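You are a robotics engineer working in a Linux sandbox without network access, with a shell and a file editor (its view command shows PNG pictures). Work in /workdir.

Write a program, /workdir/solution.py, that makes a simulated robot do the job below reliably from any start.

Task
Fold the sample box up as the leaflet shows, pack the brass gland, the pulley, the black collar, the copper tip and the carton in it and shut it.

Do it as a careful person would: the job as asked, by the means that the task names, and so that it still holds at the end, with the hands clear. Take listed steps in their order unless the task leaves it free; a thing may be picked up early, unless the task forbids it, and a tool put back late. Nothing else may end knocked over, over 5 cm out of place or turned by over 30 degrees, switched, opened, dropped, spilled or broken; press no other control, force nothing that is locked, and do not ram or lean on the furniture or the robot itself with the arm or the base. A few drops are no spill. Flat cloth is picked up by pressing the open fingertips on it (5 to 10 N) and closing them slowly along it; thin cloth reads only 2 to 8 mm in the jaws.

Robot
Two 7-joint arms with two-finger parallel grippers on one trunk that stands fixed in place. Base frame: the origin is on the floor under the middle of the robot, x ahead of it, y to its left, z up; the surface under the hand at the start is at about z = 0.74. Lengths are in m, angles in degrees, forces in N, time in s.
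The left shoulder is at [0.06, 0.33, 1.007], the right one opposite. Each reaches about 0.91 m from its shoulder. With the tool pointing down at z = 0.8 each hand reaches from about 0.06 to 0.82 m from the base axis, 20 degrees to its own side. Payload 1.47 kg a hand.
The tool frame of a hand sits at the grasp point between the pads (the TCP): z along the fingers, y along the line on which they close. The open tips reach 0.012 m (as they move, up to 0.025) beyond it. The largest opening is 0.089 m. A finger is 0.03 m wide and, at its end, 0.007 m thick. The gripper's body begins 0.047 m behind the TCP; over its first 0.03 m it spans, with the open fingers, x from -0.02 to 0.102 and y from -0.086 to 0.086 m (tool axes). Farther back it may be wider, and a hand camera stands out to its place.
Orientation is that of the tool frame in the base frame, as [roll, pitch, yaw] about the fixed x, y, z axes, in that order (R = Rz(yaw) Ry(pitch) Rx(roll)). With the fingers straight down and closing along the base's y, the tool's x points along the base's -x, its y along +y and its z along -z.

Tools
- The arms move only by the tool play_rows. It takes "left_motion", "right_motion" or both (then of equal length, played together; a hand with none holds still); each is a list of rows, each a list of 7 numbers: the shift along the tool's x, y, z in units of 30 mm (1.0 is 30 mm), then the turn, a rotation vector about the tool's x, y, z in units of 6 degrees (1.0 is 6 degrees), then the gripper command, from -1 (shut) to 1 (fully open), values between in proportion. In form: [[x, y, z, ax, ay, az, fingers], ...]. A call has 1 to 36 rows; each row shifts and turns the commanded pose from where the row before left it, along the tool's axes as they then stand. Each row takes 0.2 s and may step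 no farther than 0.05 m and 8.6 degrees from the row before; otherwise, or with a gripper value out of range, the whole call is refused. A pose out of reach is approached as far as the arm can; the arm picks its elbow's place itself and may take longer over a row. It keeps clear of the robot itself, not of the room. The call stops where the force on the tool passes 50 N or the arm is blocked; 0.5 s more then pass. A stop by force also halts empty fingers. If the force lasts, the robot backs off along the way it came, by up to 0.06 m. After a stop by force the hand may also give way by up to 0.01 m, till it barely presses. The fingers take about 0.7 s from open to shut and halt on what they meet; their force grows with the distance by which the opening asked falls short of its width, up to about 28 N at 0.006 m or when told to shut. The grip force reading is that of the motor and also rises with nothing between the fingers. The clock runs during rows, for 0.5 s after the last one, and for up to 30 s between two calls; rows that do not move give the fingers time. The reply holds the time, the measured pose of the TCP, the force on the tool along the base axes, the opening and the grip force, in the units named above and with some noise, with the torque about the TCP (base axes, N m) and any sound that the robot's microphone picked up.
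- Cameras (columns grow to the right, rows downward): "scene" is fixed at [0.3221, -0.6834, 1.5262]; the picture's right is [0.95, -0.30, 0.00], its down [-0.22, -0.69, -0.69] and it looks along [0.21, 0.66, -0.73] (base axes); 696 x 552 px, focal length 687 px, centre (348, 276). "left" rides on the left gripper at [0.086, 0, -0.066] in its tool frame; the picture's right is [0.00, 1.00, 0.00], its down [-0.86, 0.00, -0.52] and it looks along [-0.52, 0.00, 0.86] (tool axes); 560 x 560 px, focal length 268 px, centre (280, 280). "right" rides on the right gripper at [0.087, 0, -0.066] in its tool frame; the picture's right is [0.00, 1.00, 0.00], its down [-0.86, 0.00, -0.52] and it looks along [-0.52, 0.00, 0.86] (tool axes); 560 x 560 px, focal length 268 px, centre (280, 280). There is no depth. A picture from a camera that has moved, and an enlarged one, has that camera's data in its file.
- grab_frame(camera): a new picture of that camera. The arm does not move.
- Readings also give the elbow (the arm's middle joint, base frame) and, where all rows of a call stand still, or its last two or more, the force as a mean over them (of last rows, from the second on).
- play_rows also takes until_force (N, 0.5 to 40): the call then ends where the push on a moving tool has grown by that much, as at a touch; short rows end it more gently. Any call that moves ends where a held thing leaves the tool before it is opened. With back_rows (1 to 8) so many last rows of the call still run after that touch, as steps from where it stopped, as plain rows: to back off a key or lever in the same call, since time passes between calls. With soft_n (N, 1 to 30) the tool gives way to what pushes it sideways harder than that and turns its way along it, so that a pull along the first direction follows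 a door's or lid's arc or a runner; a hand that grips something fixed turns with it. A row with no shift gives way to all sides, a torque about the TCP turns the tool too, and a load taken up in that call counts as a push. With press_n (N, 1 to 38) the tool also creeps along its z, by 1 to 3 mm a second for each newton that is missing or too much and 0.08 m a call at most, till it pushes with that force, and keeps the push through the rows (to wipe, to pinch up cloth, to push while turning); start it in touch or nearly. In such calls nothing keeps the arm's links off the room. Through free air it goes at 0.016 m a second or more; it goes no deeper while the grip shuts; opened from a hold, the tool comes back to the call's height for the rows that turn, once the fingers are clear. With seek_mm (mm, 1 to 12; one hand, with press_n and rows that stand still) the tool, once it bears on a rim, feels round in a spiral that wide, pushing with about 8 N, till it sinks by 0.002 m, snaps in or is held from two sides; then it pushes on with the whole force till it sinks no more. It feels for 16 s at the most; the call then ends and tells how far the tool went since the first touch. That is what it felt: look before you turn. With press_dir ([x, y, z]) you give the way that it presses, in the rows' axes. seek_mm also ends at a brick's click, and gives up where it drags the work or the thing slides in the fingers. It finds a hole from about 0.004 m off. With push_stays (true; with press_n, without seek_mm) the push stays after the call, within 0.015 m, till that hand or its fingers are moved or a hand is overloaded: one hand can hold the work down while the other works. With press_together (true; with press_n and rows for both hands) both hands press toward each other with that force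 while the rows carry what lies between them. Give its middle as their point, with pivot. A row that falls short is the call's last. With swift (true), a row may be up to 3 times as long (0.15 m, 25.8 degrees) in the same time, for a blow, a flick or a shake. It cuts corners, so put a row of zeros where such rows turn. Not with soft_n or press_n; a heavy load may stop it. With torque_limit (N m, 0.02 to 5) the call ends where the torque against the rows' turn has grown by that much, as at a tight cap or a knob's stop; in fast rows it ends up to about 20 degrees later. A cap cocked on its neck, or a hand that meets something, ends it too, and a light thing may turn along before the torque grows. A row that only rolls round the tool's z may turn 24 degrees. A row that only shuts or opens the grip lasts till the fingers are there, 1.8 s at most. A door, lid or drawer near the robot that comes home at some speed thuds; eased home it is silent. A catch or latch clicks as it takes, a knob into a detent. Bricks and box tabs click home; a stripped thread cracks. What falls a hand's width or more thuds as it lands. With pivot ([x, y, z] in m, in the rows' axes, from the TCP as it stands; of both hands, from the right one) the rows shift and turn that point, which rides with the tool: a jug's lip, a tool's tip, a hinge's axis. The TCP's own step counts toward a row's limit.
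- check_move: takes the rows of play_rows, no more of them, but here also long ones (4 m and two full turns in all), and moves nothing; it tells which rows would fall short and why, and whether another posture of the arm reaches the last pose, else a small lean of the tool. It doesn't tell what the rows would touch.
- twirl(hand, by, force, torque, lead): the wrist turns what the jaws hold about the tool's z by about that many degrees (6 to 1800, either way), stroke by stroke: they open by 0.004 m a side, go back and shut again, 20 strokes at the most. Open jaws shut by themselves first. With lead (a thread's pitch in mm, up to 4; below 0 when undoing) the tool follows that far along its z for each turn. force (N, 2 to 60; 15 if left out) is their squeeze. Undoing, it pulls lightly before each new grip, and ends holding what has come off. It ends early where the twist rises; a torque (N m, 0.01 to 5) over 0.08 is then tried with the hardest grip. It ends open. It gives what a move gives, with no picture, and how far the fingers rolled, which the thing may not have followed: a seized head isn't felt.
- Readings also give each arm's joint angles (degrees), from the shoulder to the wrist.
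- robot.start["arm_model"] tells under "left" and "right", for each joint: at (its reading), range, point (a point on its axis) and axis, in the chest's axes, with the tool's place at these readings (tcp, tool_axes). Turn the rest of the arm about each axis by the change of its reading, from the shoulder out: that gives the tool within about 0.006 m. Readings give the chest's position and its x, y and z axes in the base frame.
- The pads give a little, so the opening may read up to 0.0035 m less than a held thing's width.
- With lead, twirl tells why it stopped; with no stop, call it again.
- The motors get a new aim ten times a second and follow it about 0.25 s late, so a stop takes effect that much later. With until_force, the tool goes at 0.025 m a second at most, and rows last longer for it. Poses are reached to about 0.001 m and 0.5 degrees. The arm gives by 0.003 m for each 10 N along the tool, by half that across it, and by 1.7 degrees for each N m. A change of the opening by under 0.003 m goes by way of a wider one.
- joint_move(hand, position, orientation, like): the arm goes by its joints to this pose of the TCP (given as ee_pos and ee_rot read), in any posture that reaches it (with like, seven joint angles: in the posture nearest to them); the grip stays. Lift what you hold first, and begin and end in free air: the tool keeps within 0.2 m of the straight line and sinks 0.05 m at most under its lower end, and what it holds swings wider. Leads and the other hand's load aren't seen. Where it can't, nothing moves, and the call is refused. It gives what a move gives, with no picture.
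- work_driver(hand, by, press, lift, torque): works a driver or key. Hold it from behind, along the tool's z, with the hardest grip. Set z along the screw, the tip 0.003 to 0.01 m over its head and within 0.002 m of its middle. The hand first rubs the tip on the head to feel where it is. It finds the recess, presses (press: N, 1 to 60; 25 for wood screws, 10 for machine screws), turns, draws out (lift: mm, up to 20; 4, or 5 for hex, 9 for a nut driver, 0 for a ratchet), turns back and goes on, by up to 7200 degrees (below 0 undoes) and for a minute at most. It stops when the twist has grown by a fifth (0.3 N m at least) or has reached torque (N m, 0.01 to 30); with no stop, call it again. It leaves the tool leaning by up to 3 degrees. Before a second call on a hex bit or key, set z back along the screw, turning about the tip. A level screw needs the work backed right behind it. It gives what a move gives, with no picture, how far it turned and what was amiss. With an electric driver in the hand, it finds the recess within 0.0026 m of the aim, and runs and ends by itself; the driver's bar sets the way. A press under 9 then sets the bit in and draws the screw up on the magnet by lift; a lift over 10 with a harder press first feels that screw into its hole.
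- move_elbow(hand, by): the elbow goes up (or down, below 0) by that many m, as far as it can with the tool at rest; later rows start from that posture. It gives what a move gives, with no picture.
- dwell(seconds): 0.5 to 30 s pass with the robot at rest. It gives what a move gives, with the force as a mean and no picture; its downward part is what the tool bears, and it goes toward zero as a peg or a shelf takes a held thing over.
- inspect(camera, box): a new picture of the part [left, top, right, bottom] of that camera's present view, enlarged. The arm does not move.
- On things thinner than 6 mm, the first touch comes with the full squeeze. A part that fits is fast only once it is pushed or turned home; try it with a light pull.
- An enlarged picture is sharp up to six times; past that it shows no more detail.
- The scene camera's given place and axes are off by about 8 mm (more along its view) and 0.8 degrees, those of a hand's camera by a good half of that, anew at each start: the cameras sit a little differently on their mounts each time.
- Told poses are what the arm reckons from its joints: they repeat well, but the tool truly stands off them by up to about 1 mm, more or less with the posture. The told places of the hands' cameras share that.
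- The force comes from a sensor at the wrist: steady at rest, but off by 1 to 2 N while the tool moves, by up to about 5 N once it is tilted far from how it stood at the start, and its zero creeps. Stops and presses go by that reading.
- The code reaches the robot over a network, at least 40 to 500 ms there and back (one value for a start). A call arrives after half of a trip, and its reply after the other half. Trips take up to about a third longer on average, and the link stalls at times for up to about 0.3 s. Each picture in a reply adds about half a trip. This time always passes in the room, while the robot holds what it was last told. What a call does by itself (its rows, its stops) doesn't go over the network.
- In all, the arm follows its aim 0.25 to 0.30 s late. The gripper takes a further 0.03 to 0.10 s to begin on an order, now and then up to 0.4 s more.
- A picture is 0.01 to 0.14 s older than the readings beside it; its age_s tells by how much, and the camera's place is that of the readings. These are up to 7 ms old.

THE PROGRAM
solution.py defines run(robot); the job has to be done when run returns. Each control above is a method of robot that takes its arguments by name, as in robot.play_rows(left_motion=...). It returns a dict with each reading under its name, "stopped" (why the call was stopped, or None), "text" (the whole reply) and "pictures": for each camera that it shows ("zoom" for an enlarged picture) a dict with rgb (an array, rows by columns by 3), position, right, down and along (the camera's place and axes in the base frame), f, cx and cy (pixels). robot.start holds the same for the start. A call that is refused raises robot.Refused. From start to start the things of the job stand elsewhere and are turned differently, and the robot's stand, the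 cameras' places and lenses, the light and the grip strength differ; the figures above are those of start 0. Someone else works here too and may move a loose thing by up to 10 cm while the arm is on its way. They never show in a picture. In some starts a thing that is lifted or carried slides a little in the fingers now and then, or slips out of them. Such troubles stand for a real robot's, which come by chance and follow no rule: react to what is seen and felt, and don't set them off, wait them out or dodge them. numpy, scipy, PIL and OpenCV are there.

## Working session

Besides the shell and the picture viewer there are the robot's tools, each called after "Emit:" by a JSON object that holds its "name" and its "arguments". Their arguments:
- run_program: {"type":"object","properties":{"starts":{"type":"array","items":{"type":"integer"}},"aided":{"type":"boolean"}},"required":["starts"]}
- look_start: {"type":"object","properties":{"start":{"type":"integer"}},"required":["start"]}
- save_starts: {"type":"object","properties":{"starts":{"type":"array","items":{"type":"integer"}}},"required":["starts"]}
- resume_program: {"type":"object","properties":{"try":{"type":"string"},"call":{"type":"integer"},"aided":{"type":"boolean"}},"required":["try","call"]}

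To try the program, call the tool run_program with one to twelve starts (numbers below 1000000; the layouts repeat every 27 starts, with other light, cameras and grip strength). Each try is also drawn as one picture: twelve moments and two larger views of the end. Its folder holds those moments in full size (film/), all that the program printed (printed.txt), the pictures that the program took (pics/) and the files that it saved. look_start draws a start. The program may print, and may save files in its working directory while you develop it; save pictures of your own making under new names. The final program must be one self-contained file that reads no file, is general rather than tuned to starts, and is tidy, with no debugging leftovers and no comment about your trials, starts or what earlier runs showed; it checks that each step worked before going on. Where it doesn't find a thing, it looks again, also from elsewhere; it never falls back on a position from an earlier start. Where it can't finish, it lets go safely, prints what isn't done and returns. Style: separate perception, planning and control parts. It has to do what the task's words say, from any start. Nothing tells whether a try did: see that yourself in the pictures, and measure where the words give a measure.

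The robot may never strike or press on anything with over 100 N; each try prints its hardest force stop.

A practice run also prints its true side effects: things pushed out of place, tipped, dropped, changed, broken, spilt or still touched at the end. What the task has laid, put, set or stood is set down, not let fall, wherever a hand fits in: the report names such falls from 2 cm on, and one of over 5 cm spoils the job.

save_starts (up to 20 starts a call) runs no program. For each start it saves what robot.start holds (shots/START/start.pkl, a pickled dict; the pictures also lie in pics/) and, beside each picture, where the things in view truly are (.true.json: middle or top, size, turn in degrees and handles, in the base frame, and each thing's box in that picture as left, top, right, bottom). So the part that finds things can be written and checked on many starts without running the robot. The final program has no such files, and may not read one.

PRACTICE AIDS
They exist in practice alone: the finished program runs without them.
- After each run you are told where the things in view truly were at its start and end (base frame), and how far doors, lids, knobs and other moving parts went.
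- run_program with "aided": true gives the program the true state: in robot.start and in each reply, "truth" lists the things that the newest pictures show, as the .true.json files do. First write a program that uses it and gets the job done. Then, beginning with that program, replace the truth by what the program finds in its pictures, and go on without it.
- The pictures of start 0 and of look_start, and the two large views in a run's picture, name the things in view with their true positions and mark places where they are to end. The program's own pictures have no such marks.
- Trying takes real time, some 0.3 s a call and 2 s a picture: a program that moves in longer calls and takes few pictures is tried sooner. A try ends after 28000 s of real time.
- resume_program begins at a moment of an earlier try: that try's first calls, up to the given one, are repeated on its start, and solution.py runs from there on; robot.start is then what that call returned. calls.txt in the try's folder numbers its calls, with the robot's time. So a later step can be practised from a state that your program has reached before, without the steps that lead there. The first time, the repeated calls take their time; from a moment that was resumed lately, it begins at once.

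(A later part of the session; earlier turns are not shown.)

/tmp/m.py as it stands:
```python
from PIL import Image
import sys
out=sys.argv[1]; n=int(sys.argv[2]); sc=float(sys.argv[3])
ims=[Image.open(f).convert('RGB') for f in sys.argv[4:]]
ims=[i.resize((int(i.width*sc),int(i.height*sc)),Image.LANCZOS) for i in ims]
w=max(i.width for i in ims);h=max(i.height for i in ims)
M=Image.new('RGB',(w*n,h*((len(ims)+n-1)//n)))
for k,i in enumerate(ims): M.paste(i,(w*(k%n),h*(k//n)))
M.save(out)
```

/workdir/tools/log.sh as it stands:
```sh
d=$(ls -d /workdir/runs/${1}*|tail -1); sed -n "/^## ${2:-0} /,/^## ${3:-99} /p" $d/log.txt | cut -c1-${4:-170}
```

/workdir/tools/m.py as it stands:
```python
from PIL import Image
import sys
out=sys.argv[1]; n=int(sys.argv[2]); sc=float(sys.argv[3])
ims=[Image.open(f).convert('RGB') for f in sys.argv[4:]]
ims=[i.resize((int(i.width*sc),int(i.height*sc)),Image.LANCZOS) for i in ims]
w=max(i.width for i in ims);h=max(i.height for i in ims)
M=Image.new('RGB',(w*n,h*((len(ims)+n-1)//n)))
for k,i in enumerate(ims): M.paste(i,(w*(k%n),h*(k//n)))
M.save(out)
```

```bash
cd /workdir && sh tools/log.sh 056 7 8 150 | sed -n 2,8p; sh tools/log.sh 056 11 12 150 | head -14;  sh tools/log.sh 056 13 99 150 | head -50; ls runs/056*/pics/*png | tail -5
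```

```text
182 331s L(-0,300,127)g87.5    box(0,-1;-0.0)  
183 336s R(-66,1,81)g42.1    box(0,-1;-0.1)  
184 338s R(-66,1,22)g42.1    box(0,-1;-0.1)  
185 339s R(-65,-0,20)g9.7   iw=96 box(0,-1;-0.1)  
186 341s R(-66,-0,20)g9.7    box(0,-1;0.0)  
187 343s R(-66,-1,21)g39.6   wt=83 box(0,-1;0.0)  
188 344s R(-66,0,82)g39.6    box(0,-1;0.0)  
## 11 raise the back wall (resume at call 266)
267 493s L(150,129,130)g0.0 R(-10,-130,130)g0.0    box(1,-0;-0.3)  
268 495s R(-10,-86,79)g40.0    box(1,-0;-0.3)  
269 496s R(-10,-87,19)g40.0    box(1,-0;-0.3)  
270 498s R(-10,-86,18)g2.9    box(1,1;-0.1)  
271 499s L(202,81,69)g40.0    box(1,1;-0.3)  
272 500s L(179,81,16)g40.0    box(-0,1;-0.3)  
273 502s L(179,82,15)g2.9    box(1,-0;-0.3)  
274 509s L(147,83,83)g2.9 F(3,2,-0)   rs=92 llw=88 l=-10 box(-3,-0;0.7 tilt2)  
275 510s L(145,82,82)g29.9   l=-1 box(-0,-0;-0.3 tilt2)  
276 511s L(129,82,139)g29.9   bw=28 box(-0,-0;-0.1 tilt2)  
277 513s R(-10,-87,18)g29.9    box(-0,-0;-0.1)  
278 514s R(-10,-86,78)g29.9    box(-0,-0;-0.3)  
279 515s L(129,130,139)g29.9 R(-9,-130,135)g29.9    box(-0,-0;-0.1)  
## 13 pack the pulley (resume at call 296)
297 549s R(-38,-350,179)g59.8    box(0,-1;0.1)  
298 550s L(-2,149,150)g87.8    box(0,-1;0.1)  
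299 554s L(224,422,76)g74.2    box(0,-1;0.1)  
   SPOT pulley True [591.6 440.2  -0. ] n58 a1.00 err [-0.4 -0.8 -0. ] tilt 0
301 555s L(225,420,55)g74.2    box(0,-1;-0.1)  
302 558s L(224,421,12)g74.2    box(0,-1;-0.1)  
303 559s L(225,421,7)g46.8    box(0,-1;-0.1)  
304 560s L(225,420,66)g46.8    box(0,-1;-0.1) held[ 0.1  0.2 -3.3] t0 
305 564s L(-27,-21,64)g46.8    box(0,-1;0.1) held[ 0.6  0.4 -3.6] t0 
306 567s L(-27,-20,9)g46.4 touch   box(0,-1;0.2) held[ 0.6  0.8 -4. ] t0 
307 569s L(-27,-20,10)g53.6    box(0,-1;0.2)  
308 570s L(-27,-20,40)g53.6    box(0,-1;0.1)  
309 571s L(-27,-20,101)g53.6    box(0,-1;0.1)  
310 572s L(-59,-0,109)g79.6    box(0,-1;0.1)  
   SPOT pulley True [339.7  -1.    0. ] n38 a0.71 err [-1.3  1.   0. ] tilt 0
## 14 pack the carton (resume at call 311)
312 575s L(-38,311,180)g62.3    box(0,-1;0.1)  
313 576s R(-39,-349,179)g59.8    box(0,-1;0.1)  
314 579s R(190,-294,75)g59.8    box(0,-1;0.1)  
   SPOT carton True [ 558.8 -274.    36.1] n63 a0.81 err [0.8 1.  0.1] tilt 0
316 580s R(191,-294,55)g59.8    box(0,-1;0.1)  
317 583s R(190,-293,10)g59.8    box(0,-1;0.1)  
318 584s R(190,-293,7)g36.0    box(0,-1;0.1)  
319 586s R(190,-294,65)g36.0    box(0,-1;0.1) held[-1.1 -0.6 -4.1] t0 
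320 590s R(26,30,66)g36.0    box(0,-1;0.2) held[-0.8 -0.1 -4.3] t0 
321 593s R(28,30,10)g36.0 touch   box(1,-1;-0.0) held[-1.3  0.3 -4.3] t0 
322 594s R(27,30,11)g43.2    box(1,-1;-0.0)  
323 596s R(27,29,40)g43.2    box(1,-1;-0.0)  
324 598s R(27,29,99)g43.2    box(1,-1;-0.0)  
325 599s R(-59,-0,109)g80.3    box(1,-1;-0.0)  
   SPOT carton True [394.9  50.7 153.2] n71 a0.89 err [0.9 0.7 0.2] tilt 0
## 15 pack the black collar (resume at call 326)
327 603s R(-39,-350,179)g59.8    box(1,-1;0.1)  
328 604s L(-38,311,180)g62.3    box(1,-1;0.1)  
329 606s L(240,258,74)g62.3    box(1,-1;0.1)  
   SPOT black collar True [608.8 278.6   0. ] n54 a0.85 err [-0.2 -0.4  0. ] tilt 0
331 608s L(242,259,55)g62.3    box(1,-1;0.1)  
332 610s L(241,259,9)g62.3    box(1,-1;0.1)  
333 612s L(242,259,6)g36.7    box(1,-1;0.1)  
334 614s L(242,259,63)g36.7    box(1,-1;0.1) held[ 0.2  0.2 -3.6] t0 
335 618s L(-1,-57,64)g36.7    box(1,-1;-0.1) held[ 0.2 -0.4 -3.3] t0 
336 621s L(-1,-57,8)g36.7 F(-0,0,2) touch   box(1,-1;-0.1) held[ 0.1  0.3 -3.7] t0 
337 622s L(-1,-56,9)g43.2    box(1,-1;-0.1)  
338 624s L(-2,-57,39)g43.2    box(1,-1;-0.1)  
339 625s L(-2,-56,101)g43.2    box(1,-1;-0.1)  
340 628s L(-60,-0,108)g79.9    box(1,-1;0.1)  
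   SPOT black collar False False n54 a0.85
PRINT pack the black collar: the black collar is not seen in the box
342 629s L(-60,-0,150)g79.9    box(1,-1;-0.0)  
runs/056_start11/pics/376_right.png
runs/056_start11/pics/380_left.png
runs/056_start11/pics/392_left.png
runs/056_start11/pics/397_left.png
runs/056_start11/pics/398_right.png
```

```bash
cd /workdir && python3 tools/m.py /tmp/m.png 2 1 runs/056*/pics/392_left.png runs/056*/pics/398_right.png; grep -n "def backwall" -A22 dev/e1[456].py | head -40 | cut -c1-190
```

```text
(no output)
```

View /tmp/m.png

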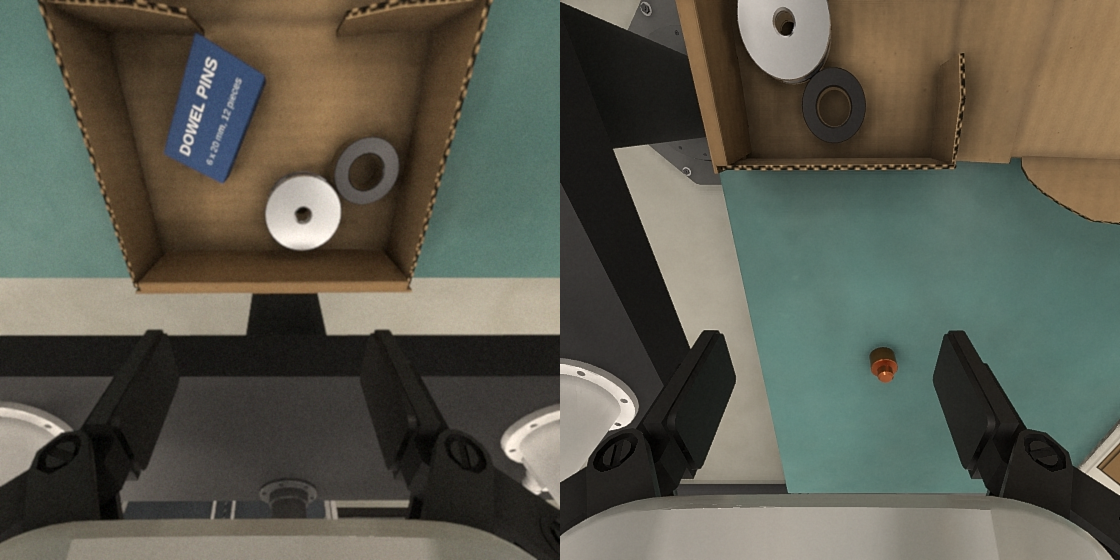

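```bash
cd /workdir && cut -c1-200 dev/e18.py | tail -42
```

```text
D2=lambda x:V(cosd(x),0,sind(x))
def lidpt(bw,A,s): return V(69.2,0,1.5)+45.1*D2(bw)+s*D2(A)+1.5*D2(A-90)
def lidpush(b,A,v=-15,l=6):
    gap=np.interp(A,(90,125),(70,88)); bw=min(89,A-np.interp(A,(30,90),(0,9))); l=np.interp(A,(110,150),(6,0)); R=RL(-l+1e-6)
    p=lidpt(bw,A,129)-(-R[:,2])*14 if A<90-l else lidpt(bw,A,np.interp(A,(100,150),(115,92)))
    p[1]=v
    return b.P(p,R,gap,(0,-gap/2,0))
def tuck(b,A,f,s,d=24,bw=87,v=-15):
    p1=lidpt(bw,A,s); p2=lidpt(bw,A,128.3)-1.5*D2(A-90)+d*D2(A+f)+1.5*D2(A+f-90)
    x=p1-p2; R=RL(np.degrees(np.arctan2(x[2],x[0]))+1e-6); m=(p1+p2)/2; m[1]=v
    return b.P(m,R,np.linalg.norm(x))
def close(b):
    h='right'
    b.go(left=[b.P((-20,200,150),rz(y)@DOWN,40) for y in (0,90,179)],right=[b.P((60,-200,150),rz(y)@DOWN,70) for y in (0,-90,-180,-270)],ang=23,quiet=True)
    pinch(b,'left',(-25,87,35),tool((0,-1,0),(-1,0,0),45),30); b.sync()
    w=lidpush(b,31); G(b,h,[(w[0]+V(22,0,70),*w[1:]),(w[0]+V(12,0,0),*w[1:])])
    G(b,h,[lidpush(b,A) for A in np.arange(31,137,5)])
    unpinch(b,'left',20,50); RB=tool((0,-1,0),(1,0,0),30)
    G(b,'left',[b.P((-40,170,90),tool((0,-1,0),(-1,0,0),20),30),b.P((110,170,70),RB,70),b.P((110,-10,30),RB,70)]); b.sync()
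    G(b,'left',b.P((73,-10,22),RB,70,(-15,0,0)))
    G(b,h,[lidpush(b,A) for A in (142,148,155)]); b.both=True
    for A,f,s in ((155,50,97),(155,70,92),(155,90,88),(156,110,85),(161,110,85),(166.5,108,85)):
        G(b,h,[tuck(b,A,f,s)]*2)
        if np.linalg.norm(b.F(h))>18: return
    p,R,g=tuck(b,166.5,108,85); G(b,h,[(p+b.B@V(-12,0,0),R,g+24)]*2)
    for A in (171,176,181):
        p=lidpt(88,A,85); p[1]=-15; G(b,h,[b.P(p,RL(8),75,(0,-37.5,0))]*2)
    for N in (6,12):
        G(b,h,[b.rel(h,(0,0,0))]*5,press_n=N)
    G(b,h,b.rel(h,(0,0,15)));G(b,h,b.rel(h,(0,0,90)));G(b,'left',b.rel('left',(40,0,0)))
    b.go(right=b.rel(h,(60,-250,40)),left=b.rel('left',(20,200,100)))
    b.snap('scene','g2',(0,0,50),260); print(b.angles()); b.upd(b.r.dwell(seconds=10)); b.snap('scene','g3',(0,0,50),260); print(b.angles())
def run(robot):
    b=Bot(robot); b.hide='lfe rfe wt iw fw ls rs'.split(); b.yd={'left':(0,1,0),'right':(0,1,0)}
    close(b)
```

```bash
cd /workdir && wc -l src/*.py && cat src/1_base.py src/2_models.py
```

```text
   90 src/1_base.py
   94 src/2_models.py
  312 src/3_perception.py
  412 src/4_planning.py
  240 src/5_control.py
  501 src/6_job.py
 1649 total
"""Folds a mailer box from its flat blank, packs five parts in it and shuts it.

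Lengths are in mm, angles in degrees, forces in N. The box frame has its origin on the table under the
middle of the box's floor: u points to the lid, v to the left, w up.
"""
import itertools
import re
from collections import namedtuple
from contextlib import contextmanager
from functools import partial

import cv2
import numpy as np
from scipy.optimize import least_squares
from scipy.spatial.transform import Rotation

# ======================================================================================================
# Geometry
# ======================================================================================================

TABLE_Z = 740.0
HANDS = ("left", "right")
SIGN = {"left": 1, "right": -1}
OTHER = {"left": "right", "right": "left"}
U, V, W = np.eye(3)
DOWN = np.diag([-1.0, 1.0, -1.0])


class Trouble(Exception):
    """A step did not work."""


def vec(*values):
    return np.array(values, float)


def sin(angle):
    return np.sin(np.radians(angle))


def cos(angle):
    return np.cos(np.radians(angle))


def wrap(angle, period=360):
    return (angle + period / 2) % period - period / 2


def turn(axis, angle):
    return Rotation.from_rotvec(np.radians(angle) * np.asarray(axis) / np.linalg.norm(axis)).as_matrix()


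def heading(direction):
    return np.degrees(np.arctan2(direction[1], direction[0]))


class Place(namedtuple("Place", "x y yaw")):
    """A frame that lies on the table."""

    @property
    def axes(self):
        c, s = cos(self.yaw), sin(self.yaw)
        return np.array([[c, -s, 0], [s, c, 0], [0, 0, 1]])

    @property
    def xy(self):
        return vec(self.x, self.y)

    def to_base(self, points):
        return np.asarray(points, float) @ self.axes.T + (self.x, self.y, TABLE_Z)

    def to_local(self, points):
        return (np.asarray(points, float) - (self.x, self.y, TABLE_Z)) @ self.axes


ROOM = Place(0.0, 0.0, 0.0)


def prism(outline, low, high):
    return np.array([(x, y, z) for z in (low, high) for x, y in outline], float)


def rectangle(x0, x1, y0, y1):
    return [(x0, y0), (x1, y0), (x1, y1), (x0, y1)]


def disc(diameter, corners=24):
    return [(diameter / 2 * cos(a), diameter / 2 * sin(a)) for a in np.arange(corners) * 360 / corners]


# ======================================================================================================
# Models of the box, the parts and the gripper: each is a list of convex solids
# ======================================================================================================

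CARD = 3.0
Panel = namedtuple("Panel", "parent hinge outward outlines")


def box_panels():
    """The blank, panel by panel: the panel it hangs on, a point of the crease, the way it extends."""
    panels = {
        "floor": Panel(None, None, None, [rectangle(-69.1, 69.2, -86.6, 86.6)]),
        "front wall": Panel("floor", -69.1 * U, -U, [rectangle(-114, -69.1, -87.7, 87.7)]),
        "wall top": Panel("front wall", -114 * U, -U, [rectangle(-120.8, -114, -85, 85)]),
        "inner wall": Panel("wall top", -120.8 * U, -U, [
            [(-120.8, -83.6), (-120.8, 83.6), (-163.2, 80.6), (-163.2, -80.6)],
            rectangle(-166.2, -160, 32, 63), rectangle(-166.2, -160, -63, -32)]),
        "back wall": Panel("floor", 69.2 * U, U, [rectangle(69.2, 114.3, -86.2, 86.2)]),
        "lid": Panel("back wall", 114.3 * U, U, [rectangle(114.3, 242.6, -82.5, 82.5)]),
        "flap": Panel("lid", 242.6 * U, U, [[(242.6, -77), (242.6, 77), (278.1, 65.3), (278.1, -65.3)]]),
    }
    for side, s in SIGN.items():
        def mirrored(outline):
            return [[(u, s * v) for u, v in outline]]
        panels[side + " side"] = Panel("floor", s * 86.6 * V, s * V, mirrored(rectangle(-66.1, 66.1, 86.6, 131.2)))
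        panels[side + " front ear"] = Panel(side + " side", -65.6 * U, -U, mirrored(
            [(-65.6, 89.5), (-123.8, 89.5), (-123.8, 119), (-104.3, 129), (-65.6, 129)]))
        panels[side + " back ear"] = Panel(side + " side", 65.7 * U, U, mirrored(
            [(65.7, 89.5), (118, 89.5), (118, 119), (98.3, 129), (65.7, 129)]))
        panels[side + " wing"] = Panel("lid", s * 81.6 * V, s * V, mirrored(
            [(120.3, 81.6), (121.6, 88.5), (126.7, 96.2), (134.8, 103.5), (146, 110.7), (160.7, 118.5),
             (220.7, 118.5), (234.5, 81.6)]))
    return panels


PANELS = box_panels()


def box_solids(folds):
    """The solids of each panel in the box frame, with the creases at the given angles."""
    frames, solids = {}, {}
    for name, panel in PANELS.items():
        axes, shift = frames.get(panel.parent, (np.eye(3), np.zeros(3)))
        if folds.get(name):
            hinge, bend = panel.hinge + CARD / 2 * W, turn(np.cross(panel.outward, W), folds[name])
            axes, shift = axes @ bend, shift + axes @ (hinge - bend @ hinge)
        frames[name] = axes, shift
        solids[name] = [prism(outline, 0, CARD) @ axes.T + shift for outline in panel.outlines]
    return solids


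def joined(solids):
    return [solid for group in solids.values() for solid in group]


# width: between the jaws, along the part's own y. face: height of the face that shows its outline from above.
# period: the turn after which it looks the same. tint: log red/green, log blue/green, log brightness.
Part = namedtuple("Part", "outline face stub width height period tint")
PARTS = {
    "pulley": Part(disc(48), 20, 0, 48, 20, 0, (0.0, 0.0, 0.3)),
    "carton": Part(rectangle(-29, 29, -18, 18), 22, 0, 36, 22, 180, (-0.28, 0.38, -0.35)),
    "black collar": Part(disc(38), 18, 0, 38, 18, 0, (-0.02, 0.0, -1.15)),
    "brass gland": Part(disc(37, 6), 12, 24, 32, 26, 60, (0.2, -0.75, -0.2)),
    "copper tip": Part(disc(28), 20, 12, 28, 30, 0, (0.58, -0.48, -0.35)),
}


def part_solids(name, place, floor=0.0):
    part = PARTS[name]
    solids = [prism(part.outline, floor, floor + part.face)]
    if part.stub:
        solids.append(prism(disc(part.stub), floor, floor + part.height))
    return [place.to_base(solid) for solid in solids]


def fingertip_reach(gap):
    """How far the fingertips stand beyond the TCP: the fingers swing on 55 mm links."""
    return np.sqrt(55 ** 2 - (gap / 2 - 9) ** 2) - 29.9


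def gripper_solids(gap):
    """The fingers, their links and the gripper's body in the tool frame."""
    def block(xs, ys, zs):
        return np.array(list(itertools.product(xs, ys, zs)), float)
    tip, half = fingertip_reach(gap), gap / 2
    solids = [block((-38, 38), (-50, 50), (-47, -100))]
    for s in (-1, 1):
        knuckle = block((-14, 14), (s * (half + 4), s * (half + 44)), (tip - 58, tip - 70))
        solids.append(np.vstack([block((-15, 15), (s * half, s * (half + 6)), (tip, tip - 42)),
                                 block((-11, 11), (s * half, s * (half + 13)), (tip - 9,)), knuckle]))
        solids.append(np.vstack([knuckle, block((-14, 14), (s * 14, s * 48), (-78, -98))]))
    return solids
```

```bash
cd /workdir && cat src/3_perception.py
```

```text
# ======================================================================================================
# Perception
# ======================================================================================================

CELL = 3.0
Table = namedtuple("Table", "near far right left obstacles")


class Grid:
    """A raster of the table's plane: rows along x, columns along y."""

    def __init__(self, x0, x1, y0, y1, cell=CELL):
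        self.origin, self.cell = vec(x0, y0), cell
        self.x, self.y = np.meshgrid(np.arange(x0, x1, cell), np.arange(y0, y1, cell), indexing="ij")

    @classmethod
    def around(cls, xy, radius, cell=CELL):
        radius = cell * round(radius / cell)
        return cls(xy[0] - radius, xy[0] + radius + cell / 2, xy[1] - radius, xy[1] + radius + cell / 2, cell)

    def points(self, height):
        return np.stack([self.x, self.y, np.full(self.x.shape, TABLE_Z + height)], -1)

    def fill(self, outlines):
        return filled(self.x.shape, [((np.asarray(o)[:, :2] - self.origin) / self.cell)[:, ::-1] for o in outlines])


def filled(shape, point_sets):
    """A mask of the convex hulls of sets of (column, row) points."""
    mask = np.zeros(shape, np.uint8)
    for points in point_sets:
        hull = cv2.convexHull(np.round(np.clip(points, -4000, 4000) * 16).astype(np.int32))
        cv2.fillConvexPoly(mask, hull, 1, shift=4)
    return mask


def grown(mask, radius):
    return cv2.dilate(mask.astype(np.uint8), cv2.getStructuringElement(cv2.MORPH_ELLIPSE, (2 * radius + 1,) * 2)) > 0


def sample(image, pixels):
    pixels = np.nan_to_num(pixels, nan=-9).astype(np.float32)
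    return cv2.remap(image.astype(np.float32), pixels[..., 0], pixels[..., 1], cv2.INTER_LINEAR)


class Eye:
    """What is learnt about one hand's camera: the error of its mount, and how it renders table and card."""

    def __init__(self):
        self.mount = np.zeros(6)
        self.table = self.card = None

    def learn_colours(self, views):
        grid = Grid(450, 800, -450, 450, 8)
        tints = np.vstack([view.on_plane(view.tint, grid, 0)[view.on_plane(view.clear, grid, 0) > 0.99]
                           for view in views])
        self.table = np.median(tints[tints[:, 0] < np.median(tints[:, 0]) + 0.1], axis=0)
        self.card = self.table + (0.49, -0.27, 0.03)
        for radius in (0.2, 0.1):
            alike = np.linalg.norm((tints - self.card)[:, :2], axis=1) < radius
            if alike.sum() > 50:
                self.card = np.median(tints[alike], axis=0)


class View:
    """One picture of a hand's camera. `screens` are solids that hide the scene: the grippers."""

    def __init__(self, picture, eye, screens):
        self.eye, self.focal = eye, picture["f"]
        self.centre = vec(picture["cx"], picture["cy"]) - 0.5
        self.position = np.array(picture["position"]) * 1000
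        self.axes = np.array([picture["right"], picture["down"], picture["along"]])
        light = np.log(cv2.GaussianBlur(picture["rgb"].astype(np.float32), (0, 0), 0.8) + 4)
        self.tint = np.dstack([light[..., 0] - light[..., 1], light[..., 2] - light[..., 1], light[..., 1]])
        self.shape = self.tint.shape[:2]
        self.clear = ~grown(self.silhouette(screens), 12)

    def project(self, points, mount=None):
        mount = self.eye.mount if mount is None else mount
        local = ((points - self.position) @ self.axes.T - mount[:3]) @ Rotation.from_rotvec(
            np.radians(mount[3:])).as_matrix()
        depth = np.where(local[..., 2:] > 10, local[..., 2:], np.nan)
        return self.centre + self.focal * local[..., :2] / depth

    def silhouette(self, solids):
        corners = [self.project(solid) for solid in solids]
        corners = [c[~np.isnan(c[:, 0])] for c in corners]
        return filled(self.shape, [c for c in corners if len(c) > 2])

    def on_plane(self, image, grid, height):
        return sample(image, self.project(grid.points(height)))

    def distance(self, tint):
        return np.linalg.norm(self.tint[..., :2] - tint[:2], axis=-1)

    def is_table(self):
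        return (self.distance(self.eye.table) < 0.14) & (self.tint[..., 2] > self.eye.table[2] - 1.0) & self.clear

    def card_score(self):
        """1 on card, -1 on the table, 0 on anything else."""
        axis = (self.eye.card - self.eye.table)[:2]
        offset = self.tint[..., :2] - (self.eye.card + self.eye.table)[:2] / 2
        along = offset @ axis * 2 / (axis @ axis)
        across = np.abs(offset @ vec(-axis[1], axis[0])) / np.linalg.norm(axis)
        return np.clip(along, -1, 1) * ((across < 0.15) & (np.abs(along) < 2.2) & self.clear)

    def thing_score(self, ground):
        """-1 on what has the ground's tint, 1 on anything else."""
        dark = ground[2] - self.tint[..., 2]
        return np.clip(np.maximum((self.distance(ground) - 0.18) / 0.1, (dark - 0.85) / 0.25), -1, 1) * self.clear

    def part_score(self, name):
        """1 where the colour is nearer to that part's than to any other known one."""
        grey = self.eye.table + (0.3, 0.03, 0)
        tints = [grey + part.tint for part in PARTS.values()] + [self.eye.table, self.eye.card]
        misses = [(((self.tint - tint) * (1, 1, 0.22)) ** 2).sum(-1) for tint in tints]
        return (np.argmin(misses, axis=0) == list(PARTS).index(name)) & self.clear


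def outline_edges(view, solids, score, search):
    """Walks round the solids' silhouette and finds where `score` steps from 1 to -1 across it.

    Gives, for each point found: the two corners it lies between and how far along, the outward normal, and
    the pixel of the step; also the share of the points looked at for which a step was found."""
    covered = view.silhouette(solids)
    rows, first = [], 0
    for solid in solids:
        corners = view.project(solid)
        if not np.isnan(corners).any():
            hull = cv2.convexHull(corners.astype(np.float32), returnPoints=False)[:, 0]
            for a, b in zip(hull, np.roll(hull, -1)):
                side = corners[b] - corners[a]
                length = np.linalg.norm(side)
                if 1.5 < length < 3000:
                    normal = vec(side[1], -side[0]) / length
                    normal *= np.sign(normal @ (corners[a] - corners.mean(0)))
                    count = int(length / 5) + 1
                    rows += [(first + a, first + b, (k + 0.5) / count, *normal) for k in range(count)]
        first += len(solid)
    if not rows:
        return np.zeros((0, 7)), 0.0
    rows = np.array(rows)
    pixels = view.project(edge_points(solids, rows))
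    steps = np.arange(-search - 3, search + 3.1, 0.5)
    lines = pixels[:, None] + steps[None, :, None] * rows[:, None, 3:5]
    profile = sample(score, lines)
    outer = sample(covered, lines)[:, (steps > 1.6) & (steps < 5)].max(1) < 0.5
    outer &= (np.abs(profile) > 0.3).mean(1) > 0.7
    means = cv2.blur(profile, (5, 1))
    inside, outside = means[:, 2:-10], means[:, 10:-2]
    steps = steps[6:-6]
    best = np.argmax(np.minimum(inside, 0.7) - np.maximum(outside, -0.7) - 0.3 * np.abs(profile[:, 6:-6])
                     - 0.1 * np.abs(steps) / search, axis=1)
    index = np.arange(len(rows))
    found = outer & (inside[index, best] > 0.35) & (outside[index, best] < -0.35)
    before, here, after = (profile[index, best + 6 + k] for k in (-1, 0, 1))
    shift = steps[best] + np.clip(here / np.maximum(before - after, 0.1), -0.7, 0.7)
    edges = np.column_stack([rows, pixels + shift[:, None] * rows[:, 3:5]])
    return edges[found], found.sum() / max(outer.sum(), 1)


def edge_points(solids, edges):
    corners, along = np.vstack(solids), edges[:, 2:3]
    return corners[edges[:, 0].astype(int)] * (1 - along) + corners[edges[:, 1].astype(int)] * along


Fit = namedtuple("Fit", "values count agreement error")


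def fit_outline(views, scores, model, start, spread, searches):
    """Adjusts a model's values until its silhouette lies on the edges in the views.

    model(values) gives the solids and, for each view, its camera's mount."""
    start = values = np.array(start, float)
    for search in searches:
        solids, mounts = model(values)
        for view, mount in zip(views, mounts):
            view.eye.mount = mount
        edges, shares = zip(*[outline_edges(view, solids, score, search) for view, score in zip(views, scores)])

        def misses(trial):
            solids, mounts = model(trial)
            return np.concatenate([((view.project(edge_points(solids, e), mount) - e[:, 5:7]) * e[:, 3:5]).sum(1)
                                   for view, e, mount in zip(views, edges, mounts)] + [(trial - start) / spread])
        values = least_squares(misses, values, loss="cauchy", f_scale=max(0.7, search / 4), max_nfev=12).x
    errors = np.abs(misses(values)[:-len(start)])
    counts = [len(e) for e in edges]
    if not len(errors):
        return Fit(values, 0, 0.0, np.inf)
    return Fit(values, len(errors), np.mean(errors < 1.5) * np.average(shares, weights=counts), errors.mean())


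def best_match(grid, image, template_of, yaws):
    """The place at which a turned template, centred on its middle cell, correlates best with the image."""
    best = (-np.inf, None)
    for yaw in yaws:
        response = cv2.filter2D(image.astype(np.float32), -1, template_of(yaw).astype(np.float32),
                                borderType=cv2.BORDER_CONSTANT)
        cell = np.unravel_index(np.argmax(response), response.shape)
        if response[cell] > best[0]:
            best = response[cell], Place(grid.x[cell], grid.y[cell], yaw)
    return best


def fused(views, images, grid, height):
    """The mean of the views' images on a level plane."""
    seen = sum(view.on_plane(view.clear, grid, height) for view in views)
    return sum(view.on_plane(image, grid, height) for view, image in zip(views, images)) / np.maximum(seen, 1)


def search_box(views, folds, yaws=range(0, 360, 3)):
    """The box's rough place anywhere on the table, by its outline from above; None if nothing matches."""
    grid, stamp = Grid(60, 1100, -700, 700, 5), Grid.around((0, 0), 320, 5)
    solids = joined(box_solids(folds))
    card = fused(views, [view.card_score() for view in views], grid, CARD)

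    def template(yaw):
        inside = stamp.fill([Place(0, 0, yaw).to_base(solid) for solid in solids]) > 0
        return (2.0 * inside - grown(inside, 3)) / inside.sum()
    score, place = best_match(grid, card, template, yaws)
    return place if score > 0.4 else None


def fit_box(views, place, folds, loose=(), searches=(16, 8, 4, 3)):
    """Refines the box's place and the angles of the `loose` creases."""
    mounts = [view.eye.mount for view in views]

    def model(values):
        solids = joined(box_solids({**folds, **dict(zip(loose, values[3:]))}))
        return [Place(*values[:3]).to_base(solid) for solid in solids], mounts
    fit = fit_outline(views, [view.card_score() for view in views], model, [*place, *(folds[n] for n in loose)],
                      [6, 6, 3] + [6] * len(loose), searches)
    return Place(*fit.values[:3]), dict(zip(loose, fit.values[3:])), fit


def measure_fold(views, place, folds, name):
    """The angle of one crease at which the box covers most card and least table; in doubt, the expected one."""
    scores = [view.card_score() for view in views]

    def merit(angle):
        solids = [place.to_base(solid) for solid in joined(box_solids({**folds, name: angle}))]
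        return (sum(score[view.silhouette(solids) > 0].sum() for view, score in zip(views, scores))
                - 2 * abs(angle - folds.get(name, 0)))
    return max(range(0, 109, 4), key=merit)


def calibrate(views, place, doubt):
    """Finds the flat blank's place together with the errors of the cameras' mounts."""
    eyes = list(dict.fromkeys(view.eye for view in views))
    solids = joined(box_solids({}))

    def model(values):
        mounts = dict(zip(eyes, values[3:].reshape(-1, 6)))
        return [Place(*values[:3]).to_base(solid) for solid in solids], [mounts[view.eye] for view in views]
    fit = fit_outline(views, [view.card_score() for view in views], model,
                      np.concatenate([place] + [eye.mount for eye in eyes]),
                      [20, 20, 10] + ([doubt] * 3 + [doubt / 8] * 3) * len(eyes), (16, 10, 5, 3, 3))
    for eye, mount in zip(eyes, fit.values[3:].reshape(-1, 6)):
        eye.mount = mount
    return Place(*fit.values[:3]), fit


def find_table(views, blank):
    """The table's rims, and the outlines of large things that stand on it."""
    grid = Grid(100, 1200, -800, 800, 4)
    votes = [view.on_plane(view.is_table(), grid, 0) > 0.5 for view in views]
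    seen = sum(view.on_plane(view.clear, grid, 0) > 0.99 for view in views)
    _, labels, stats, _ = cv2.connectedComponentsWithStats(
        cv2.morphologyEx((sum(votes) > 0.4 * seen).astype(np.uint8), cv2.MORPH_OPEN, np.ones((5, 5))))
    top = np.isin(labels, 1 + np.flatnonzero(stats[1:, cv2.CC_STAT_AREA] > 1000))
    if top.sum() < 10000:
        return None
    columns, rows = top.sum(0) > 20, top.sum(1) > 20
    near = np.percentile(np.where(top, grid.x, np.inf).min(0)[columns], 35)
    far = np.percentile(np.where(top, grid.x, -np.inf).max(0)[columns], 75)
    right = np.percentile(np.where(top, grid.y, np.inf).min(1)[rows], 20)
    left = np.percentile(np.where(top, grid.y, -np.inf).max(1)[rows], 80)
    hidden = (seen > 0) & (sum(votes) == 0) & ~grown(grid.fill(map(blank.to_base, joined(box_solids({})))), 2)
    hidden &= (grid.x > near + 20) & (grid.x < far - 30) & (grid.y > right + 20) & (grid.y < left - 20)
    cores = cv2.morphologyEx(hidden.astype(np.uint8), cv2.MORPH_OPEN, np.ones((19, 19)))
    count, labels = cv2.connectedComponents(cores)
    obstacles = []
    for k in range(1, count):
        whole = hidden & grown(labels == k, 8)
        obstacles.append(cv2.convexHull(np.float32([grid.x[whole], grid.y[whole]]).T)[:, 0].astype(float))
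    return Table(near, far, right, left, obstacles)


def search_part(views, name, grid, allowed, floor=0.0):
    """A part's rough place within the allowed cells of a grid, by its colour and size; None if it isn't there."""
    part = PARTS[name]
    stamp = Grid.around((0, 0), 48, grid.cell)
    colour = fused(views, [view.part_score(name) for view in views], grid, floor + part.face)

    def template(yaw):
        inside = stamp.fill([Place(0, 0, yaw).to_base(prism(part.outline, 0, 0))]) > 0
        ring = grown(inside, round(12 / grid.cell)) & ~inside
        return inside / inside.sum() - ring / ring.sum()
    score, place = best_match(grid, colour * allowed, template, np.arange(0, part.period or 1, 7.5))
    return place if score > 0.3 else None


def fit_part(view, name, place, floor=0.0):
    """Refines a part's place in a view from nearly above it."""
    score, period = view.thing_score(view.eye.card if floor else view.eye.table), PARTS[name].period
    fits = [fit_outline([view], [score], lambda values: (part_solids(name, Place(*values), floor), [view.eye.mount]),
                        place._replace(yaw=place.yaw + turned), [8, 8, 15 if period else 0.01], (8, 4, 3))
            for turned in ((0, -20, 20) if period else (0,))]
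    fit = max(fits, key=lambda fit: fit.agreement - 0.2 * fit.error)
    return Place(*fit.values), fit
```

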